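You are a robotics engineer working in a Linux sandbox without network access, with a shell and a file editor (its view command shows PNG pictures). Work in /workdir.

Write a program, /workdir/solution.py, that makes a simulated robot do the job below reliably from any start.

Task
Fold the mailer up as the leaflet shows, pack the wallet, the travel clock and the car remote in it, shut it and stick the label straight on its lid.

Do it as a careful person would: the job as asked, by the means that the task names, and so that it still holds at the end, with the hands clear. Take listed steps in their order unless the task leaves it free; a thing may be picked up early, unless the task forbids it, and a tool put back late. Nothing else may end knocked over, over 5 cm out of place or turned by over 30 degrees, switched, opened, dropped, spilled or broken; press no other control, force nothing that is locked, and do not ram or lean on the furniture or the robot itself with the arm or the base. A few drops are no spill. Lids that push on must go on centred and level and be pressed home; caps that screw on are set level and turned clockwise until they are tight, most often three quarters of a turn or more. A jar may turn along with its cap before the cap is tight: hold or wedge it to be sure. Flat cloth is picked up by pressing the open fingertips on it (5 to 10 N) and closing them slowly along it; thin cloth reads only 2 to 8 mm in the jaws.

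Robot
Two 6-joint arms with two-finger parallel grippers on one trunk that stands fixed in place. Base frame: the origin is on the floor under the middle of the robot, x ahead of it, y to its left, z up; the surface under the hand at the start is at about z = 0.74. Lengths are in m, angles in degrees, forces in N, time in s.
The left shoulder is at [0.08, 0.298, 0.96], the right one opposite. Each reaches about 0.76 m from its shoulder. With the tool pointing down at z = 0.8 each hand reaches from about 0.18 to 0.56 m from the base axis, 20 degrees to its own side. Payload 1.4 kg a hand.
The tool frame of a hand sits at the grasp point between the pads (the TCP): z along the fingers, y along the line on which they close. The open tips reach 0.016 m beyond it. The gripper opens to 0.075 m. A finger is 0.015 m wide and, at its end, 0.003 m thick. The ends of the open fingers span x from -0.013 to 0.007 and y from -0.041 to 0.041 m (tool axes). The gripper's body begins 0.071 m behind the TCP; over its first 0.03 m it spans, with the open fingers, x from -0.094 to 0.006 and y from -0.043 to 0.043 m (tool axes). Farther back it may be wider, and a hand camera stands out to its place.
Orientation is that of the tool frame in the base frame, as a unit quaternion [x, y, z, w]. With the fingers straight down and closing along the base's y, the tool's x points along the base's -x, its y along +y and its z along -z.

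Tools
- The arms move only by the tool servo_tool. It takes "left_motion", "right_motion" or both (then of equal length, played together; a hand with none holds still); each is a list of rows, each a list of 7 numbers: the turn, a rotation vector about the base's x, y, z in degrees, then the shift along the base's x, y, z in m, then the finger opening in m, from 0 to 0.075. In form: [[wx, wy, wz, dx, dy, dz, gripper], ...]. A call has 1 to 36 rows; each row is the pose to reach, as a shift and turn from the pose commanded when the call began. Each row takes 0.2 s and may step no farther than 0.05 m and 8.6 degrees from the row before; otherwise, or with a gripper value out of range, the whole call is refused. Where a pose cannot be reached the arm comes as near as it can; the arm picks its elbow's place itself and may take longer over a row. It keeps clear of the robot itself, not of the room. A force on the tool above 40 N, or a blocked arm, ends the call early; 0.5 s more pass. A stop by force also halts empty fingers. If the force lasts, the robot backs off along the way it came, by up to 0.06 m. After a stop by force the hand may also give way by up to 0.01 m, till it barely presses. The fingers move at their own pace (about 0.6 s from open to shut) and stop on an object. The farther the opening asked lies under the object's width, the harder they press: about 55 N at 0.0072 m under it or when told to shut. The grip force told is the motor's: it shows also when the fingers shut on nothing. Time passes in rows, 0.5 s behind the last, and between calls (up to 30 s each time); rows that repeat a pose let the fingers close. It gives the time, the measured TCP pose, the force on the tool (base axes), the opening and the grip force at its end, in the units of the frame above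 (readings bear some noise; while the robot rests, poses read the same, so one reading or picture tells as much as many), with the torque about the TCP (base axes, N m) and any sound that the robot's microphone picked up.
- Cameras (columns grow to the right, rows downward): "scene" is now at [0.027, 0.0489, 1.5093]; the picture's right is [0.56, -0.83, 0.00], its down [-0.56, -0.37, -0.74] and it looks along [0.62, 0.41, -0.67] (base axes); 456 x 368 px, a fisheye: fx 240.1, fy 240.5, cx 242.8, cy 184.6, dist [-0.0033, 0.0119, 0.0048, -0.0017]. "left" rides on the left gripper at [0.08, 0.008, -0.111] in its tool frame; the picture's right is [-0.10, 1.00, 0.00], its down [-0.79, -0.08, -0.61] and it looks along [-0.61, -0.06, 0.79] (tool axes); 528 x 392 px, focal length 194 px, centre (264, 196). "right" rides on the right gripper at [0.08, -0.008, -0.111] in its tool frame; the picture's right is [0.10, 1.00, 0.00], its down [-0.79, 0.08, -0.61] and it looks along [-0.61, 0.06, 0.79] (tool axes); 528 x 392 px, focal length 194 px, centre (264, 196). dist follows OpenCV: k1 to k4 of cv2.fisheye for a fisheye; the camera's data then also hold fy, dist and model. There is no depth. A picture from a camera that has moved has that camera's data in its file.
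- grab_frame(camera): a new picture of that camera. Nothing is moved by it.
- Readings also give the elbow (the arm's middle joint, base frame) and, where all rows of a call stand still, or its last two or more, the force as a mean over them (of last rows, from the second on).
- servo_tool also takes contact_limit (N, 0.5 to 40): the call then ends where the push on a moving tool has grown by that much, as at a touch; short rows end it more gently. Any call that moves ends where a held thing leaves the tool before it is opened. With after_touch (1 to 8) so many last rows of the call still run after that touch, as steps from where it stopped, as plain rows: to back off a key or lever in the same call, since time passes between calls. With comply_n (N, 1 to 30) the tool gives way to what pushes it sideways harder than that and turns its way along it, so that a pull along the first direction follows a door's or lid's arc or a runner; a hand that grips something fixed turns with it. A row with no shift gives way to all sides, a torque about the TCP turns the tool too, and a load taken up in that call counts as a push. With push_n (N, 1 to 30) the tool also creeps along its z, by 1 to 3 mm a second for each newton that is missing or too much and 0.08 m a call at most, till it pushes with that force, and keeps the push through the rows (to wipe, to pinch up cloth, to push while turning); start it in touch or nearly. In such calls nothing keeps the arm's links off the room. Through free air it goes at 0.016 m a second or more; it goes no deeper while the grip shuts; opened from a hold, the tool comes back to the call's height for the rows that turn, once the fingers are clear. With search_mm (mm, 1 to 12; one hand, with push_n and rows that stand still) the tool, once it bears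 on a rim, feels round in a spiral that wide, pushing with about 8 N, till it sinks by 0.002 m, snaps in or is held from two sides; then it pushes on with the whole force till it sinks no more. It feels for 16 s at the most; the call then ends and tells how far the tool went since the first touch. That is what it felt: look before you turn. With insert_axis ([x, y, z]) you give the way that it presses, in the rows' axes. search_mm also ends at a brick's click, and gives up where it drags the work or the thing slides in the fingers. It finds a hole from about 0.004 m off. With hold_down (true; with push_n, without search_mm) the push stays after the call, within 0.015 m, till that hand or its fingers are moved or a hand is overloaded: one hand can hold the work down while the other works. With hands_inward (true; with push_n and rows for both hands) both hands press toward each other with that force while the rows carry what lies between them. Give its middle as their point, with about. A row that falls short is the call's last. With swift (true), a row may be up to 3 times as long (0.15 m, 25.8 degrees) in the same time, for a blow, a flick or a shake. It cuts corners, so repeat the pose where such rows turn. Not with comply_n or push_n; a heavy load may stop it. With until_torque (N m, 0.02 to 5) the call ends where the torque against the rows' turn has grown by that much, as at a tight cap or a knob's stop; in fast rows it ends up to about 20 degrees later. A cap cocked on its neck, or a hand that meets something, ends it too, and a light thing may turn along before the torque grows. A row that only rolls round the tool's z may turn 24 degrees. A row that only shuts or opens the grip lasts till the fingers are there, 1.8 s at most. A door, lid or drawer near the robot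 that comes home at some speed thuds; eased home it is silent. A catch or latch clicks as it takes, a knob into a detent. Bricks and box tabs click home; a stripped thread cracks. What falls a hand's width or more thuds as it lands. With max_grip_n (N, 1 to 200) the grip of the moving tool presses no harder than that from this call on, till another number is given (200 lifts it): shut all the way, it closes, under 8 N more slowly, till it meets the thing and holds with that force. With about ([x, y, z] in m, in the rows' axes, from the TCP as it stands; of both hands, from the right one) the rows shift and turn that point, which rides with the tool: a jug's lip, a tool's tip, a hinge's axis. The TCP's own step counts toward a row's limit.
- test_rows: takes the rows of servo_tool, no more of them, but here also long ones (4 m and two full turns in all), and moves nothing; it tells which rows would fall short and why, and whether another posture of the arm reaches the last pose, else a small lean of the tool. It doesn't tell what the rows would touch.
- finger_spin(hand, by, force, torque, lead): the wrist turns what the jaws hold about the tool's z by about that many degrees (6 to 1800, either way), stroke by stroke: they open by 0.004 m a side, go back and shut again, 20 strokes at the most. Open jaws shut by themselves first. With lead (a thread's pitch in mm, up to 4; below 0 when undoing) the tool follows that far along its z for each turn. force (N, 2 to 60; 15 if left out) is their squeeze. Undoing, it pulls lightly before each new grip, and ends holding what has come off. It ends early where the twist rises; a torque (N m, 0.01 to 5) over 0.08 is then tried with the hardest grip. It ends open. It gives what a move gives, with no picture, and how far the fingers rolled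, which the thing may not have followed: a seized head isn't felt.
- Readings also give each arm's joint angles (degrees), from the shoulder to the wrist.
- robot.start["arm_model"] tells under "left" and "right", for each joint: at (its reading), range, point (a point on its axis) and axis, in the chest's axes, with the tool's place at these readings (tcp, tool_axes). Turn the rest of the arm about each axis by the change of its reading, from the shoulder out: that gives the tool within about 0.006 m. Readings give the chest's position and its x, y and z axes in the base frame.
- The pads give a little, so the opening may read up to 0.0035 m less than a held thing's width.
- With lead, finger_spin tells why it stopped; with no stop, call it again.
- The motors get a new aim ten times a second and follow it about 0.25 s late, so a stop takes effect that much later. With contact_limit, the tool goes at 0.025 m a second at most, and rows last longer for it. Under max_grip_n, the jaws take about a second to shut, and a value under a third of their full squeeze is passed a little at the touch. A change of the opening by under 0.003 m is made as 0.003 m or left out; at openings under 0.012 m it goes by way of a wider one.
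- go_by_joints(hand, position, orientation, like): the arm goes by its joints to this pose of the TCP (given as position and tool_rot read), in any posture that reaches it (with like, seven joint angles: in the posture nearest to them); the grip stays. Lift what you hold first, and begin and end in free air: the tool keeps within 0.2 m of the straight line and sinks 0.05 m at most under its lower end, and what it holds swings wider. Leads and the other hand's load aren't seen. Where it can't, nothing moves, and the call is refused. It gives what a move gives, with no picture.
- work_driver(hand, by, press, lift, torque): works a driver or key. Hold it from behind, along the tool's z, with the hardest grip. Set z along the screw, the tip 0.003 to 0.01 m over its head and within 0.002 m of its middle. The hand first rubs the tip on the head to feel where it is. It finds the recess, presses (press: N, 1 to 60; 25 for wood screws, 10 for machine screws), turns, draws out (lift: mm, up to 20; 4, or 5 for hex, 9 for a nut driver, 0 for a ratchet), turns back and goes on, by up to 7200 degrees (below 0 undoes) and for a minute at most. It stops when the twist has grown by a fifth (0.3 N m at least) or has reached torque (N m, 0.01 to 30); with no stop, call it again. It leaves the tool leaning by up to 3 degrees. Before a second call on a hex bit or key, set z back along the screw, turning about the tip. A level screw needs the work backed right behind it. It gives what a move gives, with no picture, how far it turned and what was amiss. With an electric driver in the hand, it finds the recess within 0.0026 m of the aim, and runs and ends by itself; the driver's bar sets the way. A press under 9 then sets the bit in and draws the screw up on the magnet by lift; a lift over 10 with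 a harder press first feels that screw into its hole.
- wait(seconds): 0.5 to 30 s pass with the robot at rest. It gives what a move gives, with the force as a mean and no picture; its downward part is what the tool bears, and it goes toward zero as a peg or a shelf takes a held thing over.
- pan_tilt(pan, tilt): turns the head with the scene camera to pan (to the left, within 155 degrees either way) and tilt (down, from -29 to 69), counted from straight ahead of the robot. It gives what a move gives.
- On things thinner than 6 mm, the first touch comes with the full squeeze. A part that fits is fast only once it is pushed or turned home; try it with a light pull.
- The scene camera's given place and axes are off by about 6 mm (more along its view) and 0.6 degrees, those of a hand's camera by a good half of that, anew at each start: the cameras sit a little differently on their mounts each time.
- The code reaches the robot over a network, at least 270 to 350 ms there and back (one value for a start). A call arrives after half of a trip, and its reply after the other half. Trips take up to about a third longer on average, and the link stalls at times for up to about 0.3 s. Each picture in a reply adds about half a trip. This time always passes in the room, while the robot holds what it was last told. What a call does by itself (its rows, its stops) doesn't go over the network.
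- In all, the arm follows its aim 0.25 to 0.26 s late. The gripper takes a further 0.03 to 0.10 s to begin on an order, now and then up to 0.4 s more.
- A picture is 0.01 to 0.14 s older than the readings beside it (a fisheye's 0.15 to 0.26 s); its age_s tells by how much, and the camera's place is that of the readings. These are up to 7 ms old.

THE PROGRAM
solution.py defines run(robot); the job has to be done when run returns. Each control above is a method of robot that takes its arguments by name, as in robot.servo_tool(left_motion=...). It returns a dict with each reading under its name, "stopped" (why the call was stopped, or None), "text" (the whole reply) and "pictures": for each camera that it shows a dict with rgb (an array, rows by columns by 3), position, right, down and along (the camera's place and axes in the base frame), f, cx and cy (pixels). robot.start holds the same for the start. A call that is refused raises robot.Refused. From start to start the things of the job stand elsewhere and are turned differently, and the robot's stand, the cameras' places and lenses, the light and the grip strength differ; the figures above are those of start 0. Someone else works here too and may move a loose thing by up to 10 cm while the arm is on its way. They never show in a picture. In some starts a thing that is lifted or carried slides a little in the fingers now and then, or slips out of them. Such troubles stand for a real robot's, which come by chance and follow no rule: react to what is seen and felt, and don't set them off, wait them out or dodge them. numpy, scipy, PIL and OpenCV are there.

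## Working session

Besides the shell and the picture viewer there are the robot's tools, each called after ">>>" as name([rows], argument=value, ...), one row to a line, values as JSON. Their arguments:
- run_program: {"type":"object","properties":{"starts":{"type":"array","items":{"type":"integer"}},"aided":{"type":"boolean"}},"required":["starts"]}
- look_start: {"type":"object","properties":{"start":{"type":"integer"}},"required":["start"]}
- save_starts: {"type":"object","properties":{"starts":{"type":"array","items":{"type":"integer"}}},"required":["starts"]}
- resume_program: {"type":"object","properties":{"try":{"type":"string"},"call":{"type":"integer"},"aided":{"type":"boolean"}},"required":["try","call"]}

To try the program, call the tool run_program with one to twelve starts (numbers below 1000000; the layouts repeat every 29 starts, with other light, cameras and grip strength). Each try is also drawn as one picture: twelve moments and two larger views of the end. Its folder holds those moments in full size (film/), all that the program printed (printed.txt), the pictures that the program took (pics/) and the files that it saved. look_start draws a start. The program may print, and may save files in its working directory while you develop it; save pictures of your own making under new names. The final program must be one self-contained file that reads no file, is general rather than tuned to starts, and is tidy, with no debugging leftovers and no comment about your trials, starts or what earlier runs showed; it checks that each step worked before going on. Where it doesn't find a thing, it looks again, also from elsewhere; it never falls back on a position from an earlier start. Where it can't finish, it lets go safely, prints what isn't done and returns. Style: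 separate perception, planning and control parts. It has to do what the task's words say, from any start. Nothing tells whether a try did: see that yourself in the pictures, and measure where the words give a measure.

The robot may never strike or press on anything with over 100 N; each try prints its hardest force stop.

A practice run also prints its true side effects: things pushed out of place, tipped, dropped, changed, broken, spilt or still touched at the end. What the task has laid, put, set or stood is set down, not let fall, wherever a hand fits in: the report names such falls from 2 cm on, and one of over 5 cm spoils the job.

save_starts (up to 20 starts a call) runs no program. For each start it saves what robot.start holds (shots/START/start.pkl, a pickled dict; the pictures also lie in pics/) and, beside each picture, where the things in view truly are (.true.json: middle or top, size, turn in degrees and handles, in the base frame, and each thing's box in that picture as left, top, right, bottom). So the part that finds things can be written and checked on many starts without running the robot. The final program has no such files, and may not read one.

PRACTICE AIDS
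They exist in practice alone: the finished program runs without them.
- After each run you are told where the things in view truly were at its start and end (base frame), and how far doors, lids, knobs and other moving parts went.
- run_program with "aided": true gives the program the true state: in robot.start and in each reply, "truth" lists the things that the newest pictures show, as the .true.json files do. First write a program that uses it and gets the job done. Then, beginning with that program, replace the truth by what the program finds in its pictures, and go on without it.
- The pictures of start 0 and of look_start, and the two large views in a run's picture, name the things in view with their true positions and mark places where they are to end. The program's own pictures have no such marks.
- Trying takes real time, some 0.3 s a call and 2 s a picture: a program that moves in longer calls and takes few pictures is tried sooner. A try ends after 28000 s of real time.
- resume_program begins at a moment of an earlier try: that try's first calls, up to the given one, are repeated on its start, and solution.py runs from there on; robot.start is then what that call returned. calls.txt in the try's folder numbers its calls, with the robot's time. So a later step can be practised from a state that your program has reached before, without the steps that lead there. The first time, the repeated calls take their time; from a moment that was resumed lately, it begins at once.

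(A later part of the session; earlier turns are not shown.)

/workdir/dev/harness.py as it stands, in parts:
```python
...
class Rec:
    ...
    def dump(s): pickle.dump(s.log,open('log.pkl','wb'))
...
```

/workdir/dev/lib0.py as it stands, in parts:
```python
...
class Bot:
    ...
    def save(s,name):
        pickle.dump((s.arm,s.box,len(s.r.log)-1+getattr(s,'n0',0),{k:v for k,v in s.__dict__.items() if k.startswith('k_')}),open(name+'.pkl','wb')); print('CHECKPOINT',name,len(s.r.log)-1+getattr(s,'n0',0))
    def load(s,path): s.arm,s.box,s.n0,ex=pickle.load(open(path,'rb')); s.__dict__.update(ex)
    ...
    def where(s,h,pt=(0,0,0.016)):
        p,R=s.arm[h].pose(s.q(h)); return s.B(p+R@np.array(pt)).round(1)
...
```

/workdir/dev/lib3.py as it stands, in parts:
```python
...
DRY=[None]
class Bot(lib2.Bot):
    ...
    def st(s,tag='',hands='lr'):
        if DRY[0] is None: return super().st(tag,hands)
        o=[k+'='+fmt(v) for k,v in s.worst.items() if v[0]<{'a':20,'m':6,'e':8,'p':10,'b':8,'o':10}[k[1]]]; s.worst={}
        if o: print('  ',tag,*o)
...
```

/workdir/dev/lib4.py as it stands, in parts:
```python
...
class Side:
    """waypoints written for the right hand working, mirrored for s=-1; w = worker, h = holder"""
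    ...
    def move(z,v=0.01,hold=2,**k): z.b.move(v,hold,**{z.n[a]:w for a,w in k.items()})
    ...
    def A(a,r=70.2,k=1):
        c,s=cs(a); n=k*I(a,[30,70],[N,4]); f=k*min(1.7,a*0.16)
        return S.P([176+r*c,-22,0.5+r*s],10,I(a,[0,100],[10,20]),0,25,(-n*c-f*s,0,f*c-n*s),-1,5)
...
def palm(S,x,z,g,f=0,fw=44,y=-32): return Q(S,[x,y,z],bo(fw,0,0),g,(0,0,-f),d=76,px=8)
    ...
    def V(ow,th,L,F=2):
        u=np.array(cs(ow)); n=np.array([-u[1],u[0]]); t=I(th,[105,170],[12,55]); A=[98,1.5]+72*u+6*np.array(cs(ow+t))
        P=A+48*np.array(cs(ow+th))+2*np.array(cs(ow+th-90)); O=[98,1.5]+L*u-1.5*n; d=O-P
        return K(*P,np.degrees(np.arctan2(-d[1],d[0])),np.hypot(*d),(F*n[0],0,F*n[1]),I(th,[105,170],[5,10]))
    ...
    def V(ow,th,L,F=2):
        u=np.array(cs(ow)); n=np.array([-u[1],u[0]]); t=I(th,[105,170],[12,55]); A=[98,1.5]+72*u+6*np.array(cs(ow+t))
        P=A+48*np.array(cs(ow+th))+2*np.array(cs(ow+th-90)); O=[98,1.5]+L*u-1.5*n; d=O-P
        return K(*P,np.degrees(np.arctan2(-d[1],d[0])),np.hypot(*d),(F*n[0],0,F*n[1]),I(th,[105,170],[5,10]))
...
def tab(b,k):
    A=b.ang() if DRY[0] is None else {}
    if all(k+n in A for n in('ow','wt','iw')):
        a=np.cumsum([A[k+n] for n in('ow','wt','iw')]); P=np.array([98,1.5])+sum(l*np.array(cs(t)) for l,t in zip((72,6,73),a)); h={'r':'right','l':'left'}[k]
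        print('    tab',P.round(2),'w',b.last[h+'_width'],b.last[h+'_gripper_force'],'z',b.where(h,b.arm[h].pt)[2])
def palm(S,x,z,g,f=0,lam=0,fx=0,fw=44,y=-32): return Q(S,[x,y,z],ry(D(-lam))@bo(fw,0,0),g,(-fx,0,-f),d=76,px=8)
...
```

```bash
cd /workdir; cat dev/geo.py dev/kin.py dev/harness.py dev/clear.py dev/dry.py dev/util.py dev/flatfit.py; cat dev/res.sh dev/r.sh
```

```text
"""articulated mailer and clearance checks (mm, box frame)"""
import numpy as np
from kin import *
from harness import orient, mat, rv
from clear import armparts, pair, handparts
def mirror(P): return [(-x,y) for x,y in P[::-1]]
def rect(x0,x1,y0,y1): return [(x0,y0),(x1,y0),(x1,y1),(x0,y1)]
EAR=[(95,52.5),(140.6,57),(140.6,102.5),(115.6,117.2),(95,118.7)]
WING=[(87,123),(110,128.2),(120,134.2),(130.3,142.2),(140.6,152.3),(149.6,163.5),(149.6,186.9),(87,209)]
# name: parent, hinge point, axis, outline
PAN={'base':(None,None,None,rect(-98,98,-49,49)),
 'fw':('base',(0,-49),(-1,0),rect(-95,95,-120.7,-49)),
 'bw':('base',(0,49),(1,0),rect(-95,95,49,120)),
 'l':('bw',(0,120),(1,0),rect(-87,87,120,215)),
 'tf':('l',(0,215),(1,0),[(-83,215),(83,215),(83,260),(77,274.5),(63,280.5),(-63,280.5),(-77,274.5),(-83,260)])}
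for k,s in (('r',1),('l',-1)):
    m=(lambda P:P) if s>0 else mirror
    PAN[k+'fe']=('fw',(95*s,0),(0,-s),m([(x,-y) for x,y in EAR[::-1]]))
    PAN[k+'be']=('bw',(95*s,0),(0,-s),m(EAR))
    PAN[k+'lw']=('l',(87*s,0),(0,-s),m(WING))
    PAN[k+'ow']=('base',(98*s,0),(0,-s),m(rect(98,170,-51,51)))
    PAN[k+'wt']=(k+'ow',(170*s,0),(0,-s),m(rect(170,176,-47,47)))
    PAN[k+'iw']=(k+'wt',(176*s,0),(0,-s),m([(176,-47),(246.2,-43.6),(249,0),(246.2,43.6),(176,47)]))
def frames(ang,R0=np.eye(3),t0=np.zeros(3)):
    F={}
    for k,(par,h,ax,_) in PAN.items():
        if par is None: F[k]=(R0,t0); continue
        R=mat(np.array([*ax,0.])*D(ang.get(k,0))); h=np.array([*h,1.5]); Rp,tp=F[par]; F[k]=(Rp@R,Rp@(h-R@h)+tp)
    return F
def on(ang,k,x,y,z=1.5):
    R,t=frames(ang)[k]; return R@[x,y,z]+t
EDG={}
for k,v in PAN.items():
    P=np.array(v[3],float); d=np.roll(P,-1,0)-P; n=np.stack([d[:,1],-d[:,0]],1); n/=np.linalg.norm(n,axis=1,keepdims=True); EDG[k]=(n,(n*P).sum(1))
def pdist(F,k,P):
    R,t=F[k]; Q=(P-t)@R; n,c=EDG[k]; a=(Q[:,:2]@n.T-c).max(1); b=abs(Q[:,2]-1.5)-1.5
    return np.hypot(np.maximum(a,0),np.maximum(b,0))
class Scene:
    def __init__(s,box): s.box=np.array(box,float); s.M=rz(D(box[2])); s.c=np.array([box[0],box[1],0.74])
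    def arm(s,h,p,tilt,az,yaw,g=0,side=0,px=0,pz=16,F=None):
        R=rz(D(s.box[2]+90))@(orient(tilt,az,yaw) if np.isscalar(tilt) else tilt); tip=s.M@np.array(p)/1000+s.c
        a,m=ik(h,tip-R@np.array([px,side*g/2,pz])/1000,R); A=armparts(h,a,g/1000)
        return dict(h=h,a=a,m=m,parts=A,tip=tip)
    def vsbox(s,A,F,skip=(),near=22):
        best=(99,'','')
        for part,P in A['parts'].items():
            if part in('upper',): continue
            Q=(P-s.c)@s.M*1000; far=np.linalg.norm(P-A['tip'],axis=1)*1000>near
            if part[0]=='f' and part!='fore': far=((P-A['tip'])@fk(A['h'],A['a'])[1][:,2])<-near/1000
            if far.any(): best=min(best,(Q[far,2].min(),part,'table'))
            for k in F:
                q=Q[far] if k in skip else Q
                if len(q): best=min(best,(pdist(F,k,q).min(),part,k))
        return best
def plat(A):
    best=(99,'')
    for k,P in A['parts'].items():
        if k=='upper': continue
        front=0.14 if k=='cam' else 0.165
        d=np.linalg.norm(np.maximum(0,np.maximum(P-[front,0.45,0.89],[-1,-0.45,0.8]-P)),axis=1).min()*1000; best=min(best,(d,k))
    return best
def fmt(t): return '%.0f'%t[0]+':'+'/'.join(t[1:])
def draw(S,arms,F,views=((-60,25),(0,89),(0,5),(-90,5)),size=400):
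    import cv2
    out=[]
    for az,el in views:
        V=(rz(D(az))@rx(-D(el))); im=np.full((size,size,3),255,np.uint8); sc=size/620
        def pr(Q): X=(np.asarray(Q,float)-[0,30,90])@V; return np.stack([size/2+sc*X[...,0],size/2-sc*X[...,2]],-1)
        for A,c in zip(arms,((220,120,120),(120,120,220))):
            for P in A['parts'].values():
                u=pr((P-S.c)@S.M*1000).astype(int); u=u[((u>=0)&(u<size)).all(1)]; im[u[:,1],u[:,0]]=c
        for k,(R,t) in F.items():
            cv2.polylines(im,[(pr(np.array([(x,y,1.5) for x,y in PAN[k][3]])@R.T+t)*8).astype(np.int32)],True,(0,0,0),1,cv2.LINE_AA,3)
        out.append(im)
    return np.hstack(out)
def ori(fwd,side,yaw,head=0):
    """yaw about the vertical, then leaning to the right by side, then tips forward by fwd, then turned by head"""
    return rz(D(head))@ry(-D(fwd))@rx(D(side))@rz(D(yaw))@DOWN
def check(boxes,steps):
    """steps: (tag, frames, [(hand, p, R, g, side, pz, skip)...])"""
    for tag,F,hands in steps:
        worst={}
        for box in boxes:
            S=Scene(box); A=[S.arm(h,p,R,0,0,g,sd,0,pz) for h,p,R,g,sd,pz,_ in hands]
            def put(k,v): worst[k]=min(worst.get(k,(1e9,)),v)
            for a,hh in zip(A,hands):
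                lim=np.minimum(a['a']-LO,HI-a['a']); j=lim.argmin()
                put(a['h'][0]+'m',(np.degrees(a['m']),'J%d'%(j+1) if lim[j]<=a['m']+1e-9 else 'far')); put(a['h'][0]+'p',plat(a)); put(a['h'][0]+'b',S.vsbox(a,F,hh[6],28))
            if len(A)>1: put('aa',pair(A[0]['parts'],A[1]['parts']))
        print(tag,*[k+'='+fmt(v) for k,v in worst.items() if v[0]<(40 if k!='aa' else 100)])
import numpy as np
from scipy.spatial.transform import Rotation as Rot
SIDE={'left':1,'right':-1}
def rx(a): c,s=np.cos(a),np.sin(a); return np.array([[1,0,0],[0,c,-s],[0,s,c]])
def ry(a): c,s=np.cos(a),np.sin(a); return np.array([[c,0,s],[0,1,0],[-s,0,c]])
def rz(a): c,s=np.cos(a),np.sin(a); return np.array([[c,-s,0],[s,c,0],[0,0,1]])
D=np.radians
UP=0.264; FORE=np.array([-0.06,0,0.245]); WR=0.074; TOOL=np.array([0.0443,0,0.1662])
LO=D([-148,-88,2,-88,-88,-118]); HI=D([148,118,175,88,88,118])
def joints(hand,q):
    s=SIDE[hand]; return D([-s*q[0],q[1],q[3],q[4],-s*(q[5]-90),-s*q[6]])
def chain(hand,a):
    R=rz(a[0]); p0=np.array([0.06,0.3*SIDE[hand],0.96]); P=[p0]; A=[R[:,2]]
    p=p0+R@[0.02,0,0]; P.append(p); A.append(R[:,1]); R=R@ry(a[1])
    p=p+R@[0,0,UP]; P.append(p); A.append(R[:,1]); R=R@ry(a[2])
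    p=p+R@FORE; P.append(p); A.append(R[:,1]); R=R@ry(a[3])
    p=p+R@[0,0,WR]; P.append(p); A.append(R[:,0]); R=R@rx(a[4])
    P.append(p); A.append(R[:,2]); R=R@rz(a[5])
    return p+R@TOOL,R,np.array(P),np.array(A)
def fk(hand,a): return chain(hand,a)[:2]
def ik(hand,p,R):
    w=np.asarray(p)-R@TOOL-[0.06,0.3*SIDE[hand],0.96]
    a0=np.arctan2(w[1],w[0]); M=rz(-a0)@R
    a4=-np.arcsin(np.clip(M[1,2],-1,1)); th=np.arctan2(M[0,2],M[2,2])%(2*np.pi); a5=np.arctan2(M[1,0],M[1,1])
    u=np.hypot(w[0],w[1])-0.02-WR*np.sin(th); v=w[2]-WR*np.cos(th)
    L=np.linalg.norm(FORE); d=np.hypot(u,v); c=(d*d-UP*UP-L*L)/(2*UP*L)
    e=np.arccos(np.clip(c,-1,1)); a1=np.arctan2(u,v)-np.arctan2(L*np.sin(e),UP+L*np.cos(e)); a2=e+np.arctan2(0.06,0.245)
    a=np.array([a0,a1,a2,th-a1-a2,a4,a5])
    margin=min(np.min(a-LO),np.min(HI-a),(UP+L-d)*10)
    return a,margin
DOWN=np.diag([-1.,1,-1])
import numpy as np, pickle, time, traceback
from scipy.spatial.transform import Rotation as Rot
from kin import *
class Rec:
    def __init__(s,robot):
        s.r=robot; s.start=robot.start; s.Refused=robot.Refused; s.log=[('start',{},robot.start)]
    def __getattr__(s,n):
        f=getattr(s.r,n)
        def g(**k):
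            r=f(**k); s.log.append((n,k,r)); return r
        return g
    def dump(s): pickle.dump(s.log,open('log.pkl','wb'))
def rv(R): return Rot.from_matrix(R).as_rotvec()
def mat(v): return Rot.from_rotvec(v).as_matrix()
def orient(tilt,az,yaw):
    """tool down, turned by yaw about the vertical, then tipped by tilt so that the tips point toward azimuth az"""
    ax=np.array([np.sin(D(az)),-np.cos(D(az)),0]); return mat(ax*D(tilt))@rz(D(yaw))@DOWN
import numpy as np
from scipy.spatial import cKDTree
from kin import *
def boxpts(lo,hi,step=8):
    g=[np.linspace(a,b,max(2,int(np.ceil((b-a)/step))+1)) for a,b in zip(lo,hi)]
    P=np.stack(np.meshgrid(*g,indexing='ij'),-1).reshape(-1,3); return P[((P==lo)|(P==hi)).any(1)]
def cyl(a,b,r,step=10):
    a,b=np.array(a,float),np.array(b,float); L=np.linalg.norm(b-a); t=(b-a)/L; u=np.cross(t,[0,1,0.01]); u/=np.linalg.norm(u); v=np.cross(t,u)
    n=max(4,int(2*np.pi*r/step)); an=np.arange(n)*2*np.pi/n; ring=np.outer(np.cos(an),u)+np.outer(np.sin(an),v)
    return np.concatenate([a+t*s+r*ring for s in np.linspace(0,L,max(2,int(L/step)+1))]+[e+r*0.5*ring for e in (a,b)])
def finger():
    P=[]
    for s,x0,x1,t in zip(S:=np.arange(0,77,4.),np.interp(S,[0,56,68,76],[-7,-52,-95,-95]),np.interp(S,[0,76],[6,10]),np.interp(S,[0,20,40,55,66,76],[3,7,12,18,25,25])):
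        for x in np.linspace(x0,x1,max(3,int((x1-x0)/6))): P+=[(x,0,16-s),(x,t,16-s)]
    return np.array(P)
FING=finger()
def handparts(h,g):
    g=g*1000; s=SIDE[h]
    return {'f+':FING+[0,g/2,0],'f-':FING*[1,-1,1]-[0,g/2,0],'rail':boxpts([-94,-43,-86],[8,43,-60]),'motor':np.r_[cyl([-44,0,-86],[-44,0,-192],28),boxpts([-92,-18,-106],[-72,18,-86])],
      'cam':np.r_[cyl([-20,0,-116],[80,8*s,-116],4),boxpts([70,8*s-12,-128],[96,8*s+12,-104])]}
def armparts(h,a,g):
    p,T,P,A=chain(h,a); out={k:v/1000@T.T+p for k,v in handparts(h,g).items()}
    R4=rz(a[0])@ry(a[1]+a[2]+a[3]); R3=rz(a[0])@ry(a[1]+a[2])
    out['j5']=cyl([-95,0,0],[-25,0,0],29)/1000@R4.T+P[4]
    out['j4']=np.r_[cyl([0,-35,0],[0.1,35,0],32),cyl([-10,0,0],[-60,0,60],25)]/1000@R4.T+P[3]
    out['fore']=cyl([-60,0,0],[-60,0,245],32,15)/1000@R3.T+P[2]
    out['upper']=cyl(P[1]*1000,P[2]*1000,40,20)/1000
    return out
def pair(pa,pb):
    na=[k for k in pa for _ in pa[k]]; nb=[k for k in pb for _ in pb[k]]
    d,j=cKDTree(np.concatenate(list(pb.values()))).query(np.concatenate(list(pa.values())),distance_upper_bound=0.08); i=d.argmin()
    return (d[i]*1000,na[i],nb[j[i]]) if np.isfinite(d[i]) else (80,'','')
def platform(pa):
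    best=(80,'')
    for k,P in pa.items():
        if k=='upper': continue
        d=np.linalg.norm(np.maximum(0,np.maximum(P-[0.14,0.45,0.89],[-1,-0.45,0.8]-P)),axis=1).min()*1000; best=min(best,(d,k))
    return best
import sys; sys.path.insert(0,'/workdir/dev'); sys.path.insert(0,'/workdir')
import lib3, solution
for box in eval(sys.argv[1]) if len(sys.argv)>1 else [(0.388,0.004,-81),(0.40,0.0,-90),(0.40,0.13,-90),(0.46,0.0,-90),(0.46,0.1,-90)]:
    print(box); lib3.DRY[0]=box; solution.run(None)
import numpy as np, cv2, pickle, json
from scipy.spatial.transform import Rotation as Rot
def load(s): return pickle.load(open(f'/workdir/shots/{s}/start.pkl','rb'))
def truth(s):
    T={}
    for c in ['scene','left','right']:
        for t in json.load(open(f'/workdir/shots/{s}/pics/000_{c}.true.json'))['things']: T[t['name']]=t
    return T
def camR(p):
    R=np.array([p['right'],p['down'],p['along']],float).T
    u,_,v=np.linalg.svd(R); return u@v
def project(p,P):
    P=np.asarray(P,float); X=(P-np.asarray(p['position']))@camR(p)
    if p.get('model')=='fisheye':
        r=np.hypot(X[...,0],X[...,1]); th=np.arctan2(r,X[...,2]); k=p['dist']
        d=th*(1+k[0]*th**2+k[1]*th**4+k[2]*th**6+k[3]*th**8)/np.maximum(r,1e-9)
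        return np.stack([p['f']*d*X[...,0]+p['cx'],p['fy']*d*X[...,1]+p['cy']],-1)
    z=np.maximum(X[...,2],1e-6)
    return np.stack([p['f']*X[...,0]/z+p['cx'],p['f']*X[...,1]/z+p['cy']],-1)
def ray(p,uv):
    uv=np.asarray(uv,float)
    x=(uv[...,0]-p['cx'])/p['f']; y=(uv[...,1]-p['cy'])/p.get('fy',p['f'])
    if p.get('model')=='fisheye':
        d=np.hypot(x,y); th=d.copy(); k=p['dist']
        for _ in range(10): th=d/(1+k[0]*th**2+k[1]*th**4+k[2]*th**6+k[3]*th**8)
        s=np.sin(th)/np.maximum(d,1e-9); v=np.stack([x*s,y*s,np.cos(th)],-1)
    else: v=np.stack([x,y,np.ones_like(x)],-1)
    return v@camR(p).T
def onplane(p,uv,z):
    v=ray(p,uv); o=np.asarray(p['position']); return o+v*((z-o[2])/v[...,2])[...,None]
def topview(p,z=0.741,x0=0.05,x1=0.95,y0=-0.75,y1=0.75,res=0.002):
    xs=np.arange(x1,x0,-res); ys=np.arange(y1,y0,-res)
    X,Y=np.meshgrid(xs,ys,indexing='ij'); uv=project(p,np.stack([X,Y,np.full_like(X,z)],-1)).astype(np.float32)
    return cv2.remap(p['rgb'],uv[...,0],uv[...,1],cv2.INTER_CUBIC)
import numpy as np, cv2
from scipy.ndimage import map_coordinates
from scipy.optimize import least_squares
from kin import *
from util import *
def mat(v): return Rot.from_rotvec(v).as_matrix()
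def rv(R): return Rot.from_matrix(R).as_rotvec()
HALF=[(12,-120.7),(95,-120.7),None,(97,-118.7),(115.6,-117.2),(140.6,-102.5),(140.6,-57),None,(145,-50.9),(170,-50.9),None,(173,-46.7),(246.2,-43.6),(246.2,-12),None,(246.2,12),(246.2,43.6),(173,46.7),None,(170,50.9),(145,50.9),None,(140.6,57),(140.6,102.5),(115.6,117.2),None,(110,128.2),(120,134.2),(130.3,142.2),(140.6,152.3),(149.6,163.5),(149.6,186.9),(90,208.2),None,(83,218),(83,258),None,(62,280.5),(0,280.5)]
def samples(half=HALF,step=4):
    P=[];N=[]
    for a,b in zip(half,half[1:]):
        if a is None or b is None: continue
        a=np.array(a,float);b=np.array(b,float);L=np.linalg.norm(b-a);n=max(1,int(L/step)); t=(b-a)/L
        for i in range(n):
            p=a+(b-a)*(i+.5)/n
            for s in (1,-1): P.append([s*p[0],p[1],3]); N.append([s*t[1],-t[0],0])
    return np.array(P)/1000,np.array(N)
def proj(R,o,K,P):
    X=(P-o)@R; z=np.maximum(X[:,2],1e-3); x=X[:,:2]/z[:,None]; r2=(x**2).sum(1,keepdims=True)
    return K[0]*x*(1+K[3]*r2)+K[1:3]
def edges(rgb,R,o,K,P,N,rad):
    f=rgb.astype(np.float32); g=cv2.GaussianBlur(f[...,0]-0.6*f[...,2],(0,0),0.7); ch=cv2.GaussianBlur(np.log((f[...,0]+5)/(f[...,2]+5)),(0,0),1.0)
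    T=np.cross(N,[0,0,1]); u=proj(R,o,K,P); t=proj(R,o,K,P+T*1e-4)-u; n=np.stack([t[:,1],-t[:,0]],1); n/=np.linalg.norm(n,axis=1,keepdims=True)+1e-12
    n*=np.sign(((proj(R,o,K,P+N*1e-4)-u)*n).sum(1))[:,None]
    s=np.arange(-rad-4,rad+4.01,0.5); Q=u[:,None]+n[:,None]*s[None,:,None]
    G=map_coordinates(g,[Q[...,1],Q[...,0]],order=1,cval=np.nan); C=map_coordinates(ch,[Q[...,1],Q[...,0]],order=1,cval=np.nan)
    d=G[:,6:-10]-G[:,10:-6]; ok=(C[:,:-16]>0.25)&(C[:,16:]<-0.12)
    d=np.nan_to_num(d); sc=np.where(ok,d,0); k=np.clip(sc.argmax(1),1,d.shape[1]-2); i=np.arange(len(P))
    a,b,c=d[i,k-1],d[i,k],d[i,k+1]; off=s[8:-8][k]+0.5*np.clip(0.5*(a-c)/np.minimum(a-2*b+c,-1e-6),-1,1)
    good=(sc[i,k]>8)&(((P-o)@R)[:,2]>0.02)
    return good,u+n*off[:,None],n
def fitpose(rgb,R,o,K,P,N,rads=(25,15,8,4,3,2)):
    for rad in rads:
        good,q,n=edges(rgb,R,o,K,P,N,rad)
        def res(x): return np.r_[((proj(mat(x[:3])@R,o+x[3:],K,P[good])-q[good])*n[good]).sum(1),x*3]
        x=least_squares(res,np.zeros(6),loss='cauchy',f_scale=rad/5).x; r=res(x)[:-6]
        R=mat(x[:3])@R; o=o+x[3:]
    return R,o,good,q,n,r
cd /workdir; rm -f v/a.png; python3 dev/show.py last "${1:-0:20}" ${2:-4} ${3:-0.75} 2>&1 >/dev/null | tail -1
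cd /workdir; cut -c1-200 $(ls -d runs/* | tail -1)/printed.txt
```

```bash
cd /workdir; for r in 055 056 057 058 059; do echo == $r; cut -c1-220 runs/${r}_start11/printed.txt | tail -22; done; cat runs/058_start11/solution.py; cat runs/057_start11/solution.py
```

```text
== 055
over r [53 -6 69] [ 3 -2  2] bw=78 fw=81 liw=71 rbe=90 rfe=91 riw=99 row=90 rwt=10 [0 1 1] 0 0
d40 r [55  2 44] [ 1 -2  2] bw=78 fw=81 liw=71 rbe=89 rfe=90 riw=124 row=88 rwt=9 [0 1 2] 0 0
d60 r [66  3 36] [ 0 -1  3] bw=78 fw=81 liw=71 rbe=90 rfe=90 riw=135 row=90 rwt=12 [0 1 2] 0 0
STOP stopped in row 5 (right hand): the held thing left the tool;
d75 r [78  5 32] [1 0 4] bw=78 fw=81 liw=71 rbe=90 rfe=90 riw=126 row=90 rwt=37 [0 1 2] 0 0
STOP stopped in row 5 (right hand): the held thing left the tool;
d85 r [89  5 31] [ 1 -2  5] bw=78 fw=81 liw=71 rbe=90 rfe=90 riw=122 row=90 rwt=58 [0 1 1] 0 0
shut r [95  6 31] [-1  0  2] bw=78 fw=81 liw=71 rbe=90 rfe=90 riw=122 row=90 rwt=58 [0 1 2] 0 0
0.0082 {'stopped': None, 'time_s': 410.6}
rest r [ 79 -30 109] [ 0  1 -2] bw=78 fw=81 liw=71 rfe=90 riw=76 row=52 rwt=32 [0 1 2] 0 0
CHECKPOINT rolled 155
== 056
over r [53  3 67] [ 3 -1  2] bw=78 fw=81 liw=71 rbe=88 rfe=91 riw=104 row=86 rwt=10 [0 1 2] 0 0
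STOP stopped in row 4 (right hand): the held thing left the tool;
14 r [86 18 33] [-1 -2  2] bw=78 fw=81 liw=71 rbe=90 rfe=90 riw=121 row=90 rwt=51 [0 1 2] 0 0
    0.0141 {}
CHECKPOINT loose 144
z18 f2 r [85 20 19] [-1  0  4] bw=78 fw=81 liw=71 rbe=90 rfe=90 riw=121 row=90 rwt=53 [0 1 2] 0 0
    0.0141 {}
z12 f4 r [85 18 14] [ 1 -2  8] bw=78 fw=81 liw=71 rbe=90 rfe=90 riw=120 row=90 rwt=55 [0 1 2] 0 0
    0.0139 {}
z12 f10 r [85 17 12] [-1 -1 13] bw=78 fw=81 liw=71 rbe=89 rfe=89 riw=112 row=90 rwt=64 [0 1 2] 0 0
    0.0138 {}
z12 f18 r [86 13  8] [-1  0 22] bw=78 fw=81 liw=71 low=-2 lwt=2 rbe=89 rfe=89 riw=106 row=90 rwt=70 [0 1 2] 0 1
    0.0138 {}
z12 f26 r [88  8  2] [-1  1 28] bw=78 fw=81 liw=71 low=-4 lwt=3 rbe=89 rfe=89 riw=106 row=90 rwt=70 [0 1 3] 0 1
    0.0138 {}
shut r [96  8  2] [-1  1 29] bw=78 fw=81 liw=71 low=-2 rbe=89 rfe=89 riw=111 row=90 rwt=70 [0 1 2] 0 0
    0.0083 {}
rest r [ 82   0 110] [ 0  1 -2] bw=78 fw=81 liw=71 rbe=83 rfe=89 riw=73 rwt=40 [0 1 2] 0 0
CHECKPOINT rolled 156
== 057
STOP stopped in row 3 (right hand): the held thing left the tool;
STOP stopped in row 6 (right hand): the held thing left the tool;
tilt r [ 95 -33  83] [-2 -1 -1] bw=78 fw=81 liw=70 rbe=90 rfe=90 riw=120 row=90 rwt=57 [0 2 2] 0 0
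    0.0109 {}
z76 f3 r [ 95 -31  74] [ 0 -1  3] bw=78 fw=81 liw=71 rbe=90 rfe=90 riw=120 row=90 rwt=58 [0 2 2] 0 0
    0.0109 {}
z75 f12 r [ 95 -32  71] [ 0 -3 13] bw=78 fw=81 liw=71 rbe=90 rfe=90 riw=113 row=90 rwt=65 [0 2 2] 0 0
    0.0106 {}
z75 f20 r [ 95 -33  69] [ 0 -1 21] bw=78 fw=81 liw=71 rbe=89 rfe=90 riw=110 row=90 rwt=69 [0 2 2] 0 0
    0.0106 {}
z75 f28 r [ 97 -37  63] [-1 -2 27] bw=78 fw=81 liw=71 rbe=89 rfe=89 riw=109 row=90 rwt=70 [0 2 2] 0 0
    0.0106 {}
z75 f35 r [ 97 -38  61] [-1 -2 35] bw=78 fw=81 liw=71 rbe=89 rfe=89 riw=108 row=90 rwt=70 [0 3 2] 1 0
    0.0106 {}
shut r [ 98 -38  61] [-1 -2 34] bw=78 fw=81 liw=71 rbe=90 rfe=90 riw=112 row=90 rwt=68 [0 3 2] 1 0
    0.0083 {}
open r [ 97 -38  61] [-1 -2 33] bw=79 fw=81 liw=71 low=-5 lwt=3 rbe=89 rfe=89 riw=102 row=90 rwt=78 [0 3 4] 1 1
    0.0142 {}
shut r [ 98 -38  60] [ 0 -4 34] bw=79 fw=81 liw=71 rbe=90 rfe=89 riw=102 row=90 rwt=78 [0 3 2] 1 0
    0.0085 {}
rest r [ 95 -26 160] [ 0  0 -2] bw=80 fw=81 liw=71 rbe=89 riw=107 row=90 rwt=73 [0 3 2] 1 0
CHECKPOINT rolled 162
== 058
fw r [ 54 -38  63] [ 1 -5  2] bw=80 fw=91 liw=71 rbe=90 rfe=90 riw=108 row=90 rwt=72 [1 9 2] 2 0
rest r [ 50 -95 132] [ 0  1 -2] bw=80 fw=91 liw=71 rfe=90 riw=108 row=90 rwt=71 [1 8 2] 1 0
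bw r [ 63  21 191] [0 4 0] bw=92 fw=81 l=10 liw=70 riw=108 rwt=71 [3 0 2] -1 1
rest r [170  88 188] [0 1 0] bw=87 fw=81 liw=70 rbe=90 row=90 rwt=71 [3 1 2] -1 0
CHECKPOINT pre 176
z76 f3 r [ 98 -31  72] [ 1 -1  4] bw=82 fw=81 liw=70 rbe=89 rfe=90 riw=107 row=90 rwt=72 [0 0 2] 0 0
NOTE heard click
z75 f12 r [ 97 -32  69] [ 0  0 12] bw=88 fw=88 liw=70 rbe=90 rfe=90 riw=98 row=90 rwt=81 [0 0 2] 0 0 click
z75 f20 r [ 97 -33  67] [ 1 -1 20] bw=88 fw=88 liw=70 rbe=90 rfe=90 riw=91 row=90 rwt=90 [0 0 2] 0 0
z75 f28 r [ 98 -36  63] [ 0 -1 26] bw=88 fw=88 liw=70 rbe=90 rfe=90 riw=91 row=90 rwt=90 [0 0 2] 0 0
z75 f35 r [ 99 -38  60] [ 0 -1 33] bw=88 fw=88 liw=70 rbe=90 rfe=90 riw=91 row=90 rwt=90 [-1  0  2] 0 0
held r [ 99 -38  60] [ 0 -1 33] bw=88 fw=88 liw=70 rbe=90 rfe=90 riw=91 row=90 rwt=90 [-1  0  2] 0 0
shut r [ 98 -38  60] [ 0  0 32] bw=88 fw=88 liw=70 rbe=89 rfe=89 riw=89 row=90 [0 0 2] 0 0
open r [ 93 -38  60] [-2  0 31] bw=88 fw=88 liw=71 low=-11 lwt=7 rbe=89 rfe=89 riw=88 row=90 [0 0 6] 0 3
rest r [ 94 -27 161] [ 0  0 -1] bw=88 fw=88 liw=70 rbe=89 rfe=89 riw=88 row=90 [1 0 2] 0 0
CHECKPOINT rolled 189
16 heard: click
== 059
anchor l [-252   -1  105] [ 0  1 -1] r [93  7 42] [ 0  0 13] bw=88 fw=88 liw=47 rbe=89 rfe=89 riw=89 row=90 rwt=92 [0 0 2] 0 0
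Traceback (most recent call last):
  File "solution.py", line 10, in run
    b.goto(l=L.P([215,90,100],0,55,0)); b.move(0.02,l=[ear(L,'b',0,86,off=20,r=60),ear(L,'b',0,86,off=12)]); b.st('at be','l'); b.exp=None
                                        ~~~~~~^^^^^^^^^^^^^^^^^^^^^^^^^^^^^^^^^^^^^^^^^^^^^^^^^^^^^^^^^^^^^
  File "/workdir/dev/lib2.py", line 25, in move
    s.play({{'l':'left','r':'right'}[h]:s.lpath({'l':'left','r':'right'}[h],w,v) for h,w in k.items()},hold)
    ~~~~~~^^^^^^^^^^^^^^^^^^^^^^^^^^^^^^^^^^^^^^^^^^^^^^^^^^^^^^^^^^^^^^^^^^^^^^^^^^^^^^^^^^^^^^^^^^^^^^^^^^
  File "/workdir/dev/lib3.py", line 23, in play
    if DRY[0] is None: return super().play(paths,hold,**kw)
                              ~~~~~~~~~~~~^^^^^^^^^^^^^^^^^
  File "/workdir/dev/lib1.py", line 15, in play
    return super().play(out,hold,**kw)
           ~~~~~~~~~~~~^^^^^^^^^^^^^^^
  File "/workdir/dev/lib0.py", line 60, in play
    if 'held thing' not in s.last['stopped']: raise RuntimeError(s.last['stopped'])
                                              ^^^^^^^^^^^^^^^^^^^^^^^^^^^^^^^^^^^^^
RuntimeError: stopped in row 4 (left hand): the arm was blocked; the commanded pose is now the measured one
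import sys; sys.path.insert(0,'/workdir/dev')
from lib4 import *
def run(robot):
    b=Bot(robot); b.load('/workdir/runs/057_start11/rolled.pkl'); R,L=Side(b,1),Side(b,-1)
    try:
        b.retrue(); st=dict(fw=81,bw=80,liw=72,rfe=90,rbe=90,row=90,rwt=73,riw=107); b.exp=st; b.skip=('liw','fw','tf')
        b.goto(r=R.P([50,-115,120],18,15,90)); b.move(r=[front(R,75,0,50,off=10)]); b.exp=None; b.move(r=[front(R,a,1.5,50) for a in range(75,101,5)]); b.st('fw','r'); wait(b,3)
        b.move(0.02,r=[front(R,70,0,50),R.P([50,-95,130],18,15,90)]); b.st('rest','r'); b.exp=st
        b.goto(r=R.P([200,60,200],20,40,90,50)); b.goto(r=back(R,75,0,x=120,off=10)); b.move(r=[back(R,75,0,off=10)]); b.exp=None
        b.move(0.015,r=[back(R,a) for a in range(75,101,5)]); b.st('bw','r'); wait(b,3); b.move(0.015,r=[back(R,a,0) for a in range(95,79,-5)]+[back(R,80,0,off=20),back(R,80,0,x=170,off=20)]); b.st('rest','r')
        b.retrue()
        K=lambda x,z,g,f=0,fw=40: Q(R,[x,-26,z],bo(fw,0,0),g,(0,0,-f),d=76,px=8)
        b.goto(r=K(130,190,30)); b.goto(r=K(95,160,30)); b.move(r=[K(95,85,30)]); b.save('pre')
        for z,f in((76,3),(75,12),(75,20),(75,28),(75,35)):
            b.move(0.003,r=[K(95,z,30,f)],hold=3); b.st('z%d f%d'%(z,f),'r')
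        wait(b,8); b.st('held','r'); b.look('r')
        b.move(r=[K(95,75,0,35)],hold=6); b.st('shut','r')
        b.move(r=[K(95,75,30,35)],hold=6); b.st('open','r')
        b.move(r=[K(95,80,30)],hold=4); b.move(r=[K(95,160,30)]); b.st('rest','r'); b.look('r','l'); b.save('rolled')
    finally:
        b.r.dump()
        for i,(n,k,r) in enumerate(b.r.log):
            for l in r.get('text','').split('\n'):
                if any(w in l for w in('click','sound','heard','microphone')): print(i,l)
import sys; sys.path.insert(0,'/workdir/dev')
from lib4 import *
def run(robot):
    b=Bot(robot); b.load('/workdir/runs/056_start11/loose.pkl'); R,L=Side(b,1),Side(b,-1)
    def extra(): 
        if not DRY[0]: print('   ',b.last['right_width'],{k:v for k,v in b.last.items() if v and not k.startswith(('left','right','chest','head','text','truth','pict','time'))})
    try:
        st=dict(fw=81,bw=79,liw=72,rfe=90,rbe=90); b.exp=st; b.skip=('liw','rbe','rfe')
        K=lambda x,z,g,f=0,fw=44: Q(R,[x,-26,z],bo(fw,0,0),g,(0,0,-f),d=76,px=8)
        b.move(0.004,r=[K(95,88,14)]); b.move(r=[K(95,88,11)],hold=3); b.st('tilt','r'); extra()
        for z,f in((76,3),(75,12),(75,20),(75,28),(75,35)):
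            b.move(0.003,r=[K(95,z,11,f)],hold=3); b.st('z%d f%d'%(z,f),'r'); extra()
        b.look('r')
        b.move(r=[K(95,75,0,35)],hold=6); b.st('shut','r'); extra()
        b.move(r=[K(95,75,14,35)],hold=6); b.st('open','r'); extra()
        b.move(r=[K(95,75,0,35)],hold=6); b.st('shut','r'); extra()
        b.move(r=[K(95,75,0)]); b.move(r=[K(95,80,30)],hold=4); b.move(r=[K(95,160,30)]); b.st('rest','r'); b.look('r','l'); b.save('rolled')
    finally: b.r.dump()
```

```bash
cd /workdir; python3 - <<'E'
import json
for t in json.load(open('shots/11/pics/000_scene.true.json'))['things']:
    print(json.dumps(t)[:420])
E
ls runs/058_start11 runs/058_start11/*/ | head -60
```

```text
{"name": "mailer", "centre": [0.388, 0.004, 0.741], "size": [0.196, 0.098, 0.003], "yaw": -81.0, "tilt": 0, "foot_top_z": [0.74, 0.743], "box": [201, 192, 262, 229]}
{"name": "wallet", "centre": [0.401, 0.49, 0.748], "size": [0.092, 0.056, 0.016], "yaw": 153.0, "tilt": 0, "foot_top_z": [0.74, 0.756], "box": [92, 199, 116, 226]}
{"name": "mailer inside", "top": [0.392, 0.005, 0.743], "size": [0.152, 0.071], "yaw": -81.0}
{"name": "travel clock", "centre": [0.325, 0.33, 0.748], "size": [0.072, 0.05, 0.016], "yaw": 50.0, "tilt": 0, "foot_top_z": [0.74, 0.756], "box": [126, 219, 151, 242]}
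{"name": "car remote", "centre": [0.535, -0.195, 0.748], "size": [0.078, 0.034, 0.016], "yaw": 34.0, "tilt": 0, "foot_top_z": [0.74, 0.756], "box": [273, 163, 291, 180]}
{"name": "label", "centre": [0.376, -0.354, 0.815], "size": [0.062, 0.07, 0.0], "yaw": -106.0, "tilt": 0, "foot_top_z": [0.815, 0.816], "box": [329, 185, 347, 206]}
{"name": "mailer left inner wall", "centre": [0.355, 0.213, 0.741], "handles": [[0.35, 0.24, 0.741]], "moves": "turns", "axis": [0.99, 0.16, 0.0], "pivot": [0.36, 0.178, 0.741], "now": -0.0, "shut_open": [90.0, 0.0], "box": [160, 208, 182, 236]}
{"name": "mailer left wall top", "centre": [0.361, 0.175, 0.741], "moves": "turns", "axis": [0.99, 0.16, 0.0], "pivot": [0.361, 0.172, 0.741], "now": -0.0, "shut_open": [90.0, 0.0], "box": [179, 207, 184, 232]}
{"name": "mailer left outer wall", "centre": [0.367, 0.137, 0.741], "moves": "turns", "axis": [0.99, 0.16, 0.0], "pivot": [0.372, 0.102, 0.741], "now": -0.0, "shut_open": [90.0, 0.0], "box": [181, 202, 205, 234]}
{"name": "label feeder", "centre": [0.422, -0.367, 0.777], "size": [0.12, 0.118, 0.075], "yaw": -106.0, "tilt": 0, "foot_top_z": [0.74, 0.815], "box": [315, 167, 353, 210]}
{"name": "mailer left back ear", "centre": [0.451, 0.133, 0.741], "handles": [[0.445, 0.147, 0.741]], "moves": "turns", "axis": [0.99, 0.16, 0.0], "pivot": [0.457, 0.112, 0.741], "now": 0.0, "shut_open": [90.0, 0.0], "box": [187, 186, 202, 205]}
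{"name": "mailer left front ear", "centre": [0.288, 0.107, 0.741], "handles": [[0.289, 0.122, 0.741]], "moves": "turns", "axis": [0.99, 0.16, 0.0], "pivot": [0.289, 0.085, 0.741], "now": -0.0, "shut_open": [90.0, 0.0], "box": [193, 229, 209, 250]}
{"name": "mailer left lid wing", "centre": [0.534, 0.142, 0.741], "handles": [[0.538, 0.171, 0.741]], "moves": "turns", "axis": [0.99, 0.16, 0.0], "pivot": [0.538, 0.116, 0.741], "now": 0.0, "shut_open": [90.0, 0.0], "box": [182, 167, 201, 186]}
{"name": "mailer back wall", "centre": [0.471, 0.018, 0.741], "moves": "turns", "axis": [0.16, -0.99, 0.0], "pivot": [0.436, 0.012, 0.741], "now": -0.0, "shut_open": [90.0, 0.0], "box": [200, 176, 254, 203]}
{"name": "mailer front wall", "centre": [0.305, -0.009, 0.741], "moves": "turns", "axis": [-0.16, 0.99, 0.0], "pivot": [0.339, -0.003, 0.741], "now": 0.0, "shut_open": [90.0, 0.0], "box": [206, 216, 268, 249]}
{"name": "mailer lid", "centre": [0.553, 0.031, 0.741], "moves": "turns", "axis": [0.16, -0.99, 0.0], "pivot": [0.506, 0.023, 0.741], "now": -0.0, "shut_open": [90.0, 0.0], "box": [197, 156, 248, 186]}
runs/058_start11:
calls.txt
film
film.png
log.pkl
pics
pre.pkl
printed.txt
rolled.pkl
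solution.py

runs/058_start11/film/:
00_400s.png
01_400s.png
02_422s.png
03_422s.png
04_445s.png
05_445s.png
06_473s.png
07_473s.png
08_501s.png
09_501s.png
10_515s.png
11_515s.png

runs/058_start11/pics/:
213_left.json
213_left.png
237_right.json
237_right.png
242_right.json
242_right.png
243_left.json
243_left.png
```

```bash
cd /workdir; cat runs/071_start11/solution.py; cut -c1-200 runs/071_start11/printed.txt | tail -14; cut -c1-200 runs/072_start11/printed.txt; cat > solution.py <<'E'
import sys; sys.path.insert(0,'/workdir/dev')
from lib4 import *
def run(robot):
    b=Bot(robot); b.load('/workdir/runs/071_start11/V.pkl'); R,L=Side(b,1),Side(b,-1); S=L; w='l'
    def go(tag,*way,v=0.01,hold=3):
        S.move(v,w=list(way),hold=hold)
        if DRY[0]: b.st(tag)
        else: A=b.ang(); print(tag,[A.get(w+k) for k in('ow','wt','iw')],b.where('left',b.arm['left'].pt),b.last['left_contact_force'],b.last.get('heard',''),end=''); tab(b,w) if all(w+k in A for k in('ow','wt','iw')) else print()
    try:
        go('shut',palm(S,95,84,0))
        go('touch',palm(S,95,76,0,6))
        go('open',palm(S,88,76,28,6))
        for f in (14,22,30): go('f%d'%f,palm(S,88,75,28,f,0,2),v=0.004)
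        go('ease',palm(S,88,76,26,0))
        go('up',palm(S,88,82,26,0))
        go('shut',palm(S,95,82,0,0))
        for f in (8,16,24):
            go('f%d'%f,palm(S,95,75,0,f),v=0.004)
        go('open',palm(S,95,75,14,24))
        go('ease',palm(S,95,80,14,0)); b.save('p')
    finally: b.r.dump()
E
python3 dev/dry.py "[(0.41,0.035,-89)]"
```

```text
import sys; sys.path.insert(0,'/workdir/dev')
from lib4 import *
def run(robot):
    b=Bot(robot); b.load('/workdir/runs/058_start11/rolled.pkl'); R,L=Side(b,1),Side(b,-1); S=L; w='l'
    try:
        b.retrue(); st=dict(fw=88,bw=88,liw=50,row=90,rwt=90,riw=90,rfe=90,rbe=90); b.exp=st; b.skip=('liw','fw')
        b.goto(r=R.P([100,-60,170],10,28,60,30)); holdfront(R,88); b.st('anchor','')
        b.move(l=[grip(L,72,g=0),grip(L,72,g=30),grip(L,55,g=30),grip(L,55,g=30,r=130)],hold=0); b.retrue()
        ears(L,st,88,90); b.retrue(); b.exp=st; hoist(L,35); b.save('raisedL'); roll(L,True); tab(b,w); b.save('V')
        S.move(w=[palm(S,95,88,0)],hold=4); b.st('shut',w); tab(b,w)
        if not heard(b,0):
            S.move(0.004,w=[palm(S,95,77,0,0),palm(S,95,76,0,25)],hold=2); b.st('p25',w); tab(b,w)
            S.move(w=[palm(S,95,76,13,25)],hold=3); b.st('open',w); tab(b,w)
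        b.save('p')
    finally: b.r.dump()
                                   ~~~~~~~~^^^^^^^^^^^^^^^^^^^^^^^^^^^^^^^^^^^^^^^^^^
  File "/workdir/dev/lib2.py", line 25, in move
    s.play({{'l':'left','r':'right'}[h]:s.lpath({'l':'left','r':'right'}[h],w,v) for h,w in k.items()},hold)
    ~~~~~~^^^^^^^^^^^^^^^^^^^^^^^^^^^^^^^^^^^^^^^^^^^^^^^^^^^^^^^^^^^^^^^^^^^^^^^^^^^^^^^^^^^^^^^^^^^^^^^^^^
  File "/workdir/dev/lib3.py", line 23, in play
    if DRY[0] is None: return super().play(paths,hold,**kw)
                              ~~~~~~~~~~~~^^^^^^^^^^^^^^^^^
  File "/workdir/dev/lib1.py", line 15, in play
    return super().play(out,hold,**kw)
           ~~~~~~~~~~~~^^^^^^^^^^^^^^^
  File "/workdir/dev/lib0.py", line 61, in play
    if 'held thing' not in s.last['stopped']: raise RuntimeError(s.last['stopped'])
                                              ^^^^^^^^^^^^^^^^^^^^^^^^^^^^^^^^^^^^^
RuntimeError: stopped in row 14 (left hand): the force on the tool passed its limit at 41 N (the readings are from after the stop); the commanded pose is now the measured one
shut bw=89 fw=90 lbe=90 lfe=90 liw=123 low=90 lwt=56 rfe=89 riw=88 row=90 rwt=91 [0 2 1] 0 0
    tab [92.34  3.77] w 0.0082 54.1 z 43.8
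down l [-94   8  42] [-1 -1 19] bw=90 fw=90 lbe=90 lfe=90 liw=121 low=90 lwt=58 [0 2 2] 0 0
    tab [92.24  3.62] w 0.0082 54.3 z 42.1
    tab [92.39  3.43] w 0.0086 55.9 z 41.7
   lam 8 [ 2.9 -1.7  0.6] [-1.09, 0.24, -0.24] 0 60.3
    tab [92.36  3.37] w 0.0091 55.7 z 41.3
   lam 14 [ 4.2 -1.7  1.2] [-1.69, 0.4, -0.25] 0 61.0
    tab [92.45  3.31] w 0.0096 55.8 z 41.5
   lam 20 [ 5.2 -1.8  1.7] [-2.16, 0.46, -0.28] 0 61.7
    tab [92.36  3.14] w 0.0106 56.0 z 41.3
   lam 26 [ 6.7 -1.8  2. ] [-2.51, 0.59, -0.39] 0 63.5
end l [-42  20  41] [-6 -1 19] bw=90 fw=90 lbe=90 lfe=90 liw=116 low=90 lwt=64 [53 17  1] 1 0
CHECKPOINT p 232
(0.41, 0.035, -89)
   f22 aa=18:j5/rail
   f30 aa=14:j5/f-
   ease aa=14:j5/f-
   up aa=20:j5/j5
```

>>> run_program(starts=[11], aided=true)

```text
start 11: the program ran to its end; ended at 31 s after 14 calls; force stops 0; side effects: none; picture: runs/073_start11/film.png
truly, at the start (base frame, m): mailer middle [0.388, 0.004, 0.741], turned -81.0 degrees; wallet middle [0.401, 0.49, 0.748], turned 153.0 degrees; mailer inside top [0.392, 0.005, 0.743], turned -81.0 degrees; travel clock middle [0.325, 0.33, 0.748], turned 50.0 degrees; car remote middle [0.535, -0.195, 0.748], turned 34.0 degrees; label middle [0.376, -0.354, 0.815], turned -106.0 degrees; mailer left inner wall middle [0.355, 0.213, 0.741], turned to -0.0 degrees (shut 90.0, open 0.0); mailer left wall top middle [0.361, 0.175, 0.741], turned to -0.0 degrees (shut 90.0, open 0.0); mailer left outer wall middle [0.367, 0.137, 0.741], turned to -0.0 degrees (shut 90.0, open 0.0); label feeder middle [0.422, -0.367, 0.777], turned -106.0 degrees; mailer left back ear middle [0.451, 0.133, 0.741], turned to 0.0 degrees (shut 90.0, open 0.0); mailer left front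 ear middle [0.288, 0.107, 0.741], turned to -0.0 degrees (shut 90.0, open 0.0); mailer left lid wing middle [0.534, 0.142, 0.741], turned to 0.0 degrees (shut 90.0, open 0.0); mailer back wall middle [0.471, 0.018, 0.741], turned to -0.0 degrees (shut 90.0, open 0.0); mailer front wall middle [0.305, -0.009, 0.741], turned to 0.0 degrees (shut 90.0, open 0.0); mailer lid middle [0.553, 0.031, 0.741], turned to -0.0 degrees (shut 90.0, open 0.0)
truly, at the end (base frame, m): mailer middle [0.388, 0.004, 0.741], turned -81.0 degrees; wallet middle [0.401, 0.49, 0.748], turned 153.0 degrees; mailer inside top [0.392, 0.005, 0.743], turned -81.0 degrees; travel clock middle [0.325, 0.33, 0.748], turned 50.0 degrees; car remote middle [0.535, -0.195, 0.748], turned 34.0 degrees; label middle [0.376, -0.354, 0.815], turned -106.0 degrees; mailer left inner wall middle [0.355, 0.213, 0.741], turned to -0.0 degrees (shut 90.0, open 0.0); mailer left wall top middle [0.361, 0.175, 0.741], turned to -0.0 degrees (shut 90.0, open 0.0); mailer left outer wall middle [0.367, 0.137, 0.741], turned to -0.0 degrees (shut 90.0, open 0.0); label feeder middle [0.422, -0.367, 0.777], turned -106.0 degrees; mailer left back ear middle [0.451, 0.133, 0.741], turned to 0.0 degrees (shut 90.0, open 0.0); mailer left front ear middle [0.288, 0.107, 0.741], turned to -0.0 degrees (shut 90.0, open 0.0); mailer left lid wing middle [0.534, 0.142, 0.741], turned to 0.0 degrees (shut 90.0, open 0.0); mailer back wall middle [0.471, 0.018, 0.741], turned to -0.0 degrees (shut 90.0, open 0.0); mailer front wall middle [0.305, -0.009, 0.741], turned to 0.0 degrees (shut 90.0, open 0.0); mailer lid middle [0.553, 0.031, 0.741], turned to -0.0 degrees (shut 90.0, open 0.0)
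truly, parts that move: mailer left inner wall turns from 90 (shut) to 0 (open) degrees: -0 at the start, -0 to -0 on the way, -0 at the end; mailer left wall top turns from 90 (shut) to 0 (open) degrees: -0 at the start, -0 to -0 on the way, -0 at the end; mailer left outer wall turns from 90 (shut) to 0 (open) degrees: -0 at the start, -0 to -0 on the way, -0 at the end; mailer left back ear turns from 90 (shut) to 0 (open) degrees: 0 at the start, 0 to 0 on the way, 0 at the end; mailer left front ear turns from 90 (shut) to 0 (open) degrees: -0 at the start, -0 to -0 on the way, -0 at the end; mailer left lid wing turns from 90 (shut) to 0 (open) degrees: 0 at the start, 0 to 0 on the way, 0 at the end; mailer back wall turns from 90 (shut) to 0 (open) degrees: -0 at the start, -0 to -0 on the way, -0 at the end; mailer front wall turns from 90 (shut) to 0 (open) degrees: 0 at the start, 0 to 0 on the way, 0 at the end
shut [None, None, None] [-194.4  -54.8  270.7] [0.1, -0.4, -0.4] 
touch [None, None, None] [-199.9  -68.5  244.6] [0.2, -1.2, 0.1] 
open [None, None, None] [-194.2  -66.1  244.6] [-0.8, 0.5, -0.8] 
f14 [None, None, None] [-197.2  -81.8  223.5] [0.3, 0.3, -0.8] 
f22 [None, None, None] [-206.8 -101.4  202.7] [-0.9, -0.8, 0.5] 
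f30 [None, None, None] [-218.7 -121.5  184.2] [0.0, 0.2, 0.0] 
ease [None, None, None] [-185.4  -53.   264.2] [0.7, -0.3, -1.5] 
up [None, None, None] [-185.5  -53.   269.8] [1.4, -0.2, -1.0] 
shut [None, None, None] [-193.7  -53.9  269.7] [1.9, -0.3, 0.5] 
f8 [None, None, None] [-202.8  -71.8  237.3] [0.1, 0.0, 0.2] 
f16 [None, None, None] [-213.9  -90.9  215.2] [0.5, 0.0, 0.4] 
f24 [None, None, None] [-225.  -110.5  195.7] [-0.4, 0.2, 0.0] 
open [None, None, None] [-225.2 -110.3  195.6] [0.7, 0.7, 0.2] 
ease [None, None, None] [-194.   -52.8  268.3] [0.1, 0.7, 0.8] 
CHECKPOINT p 235
```

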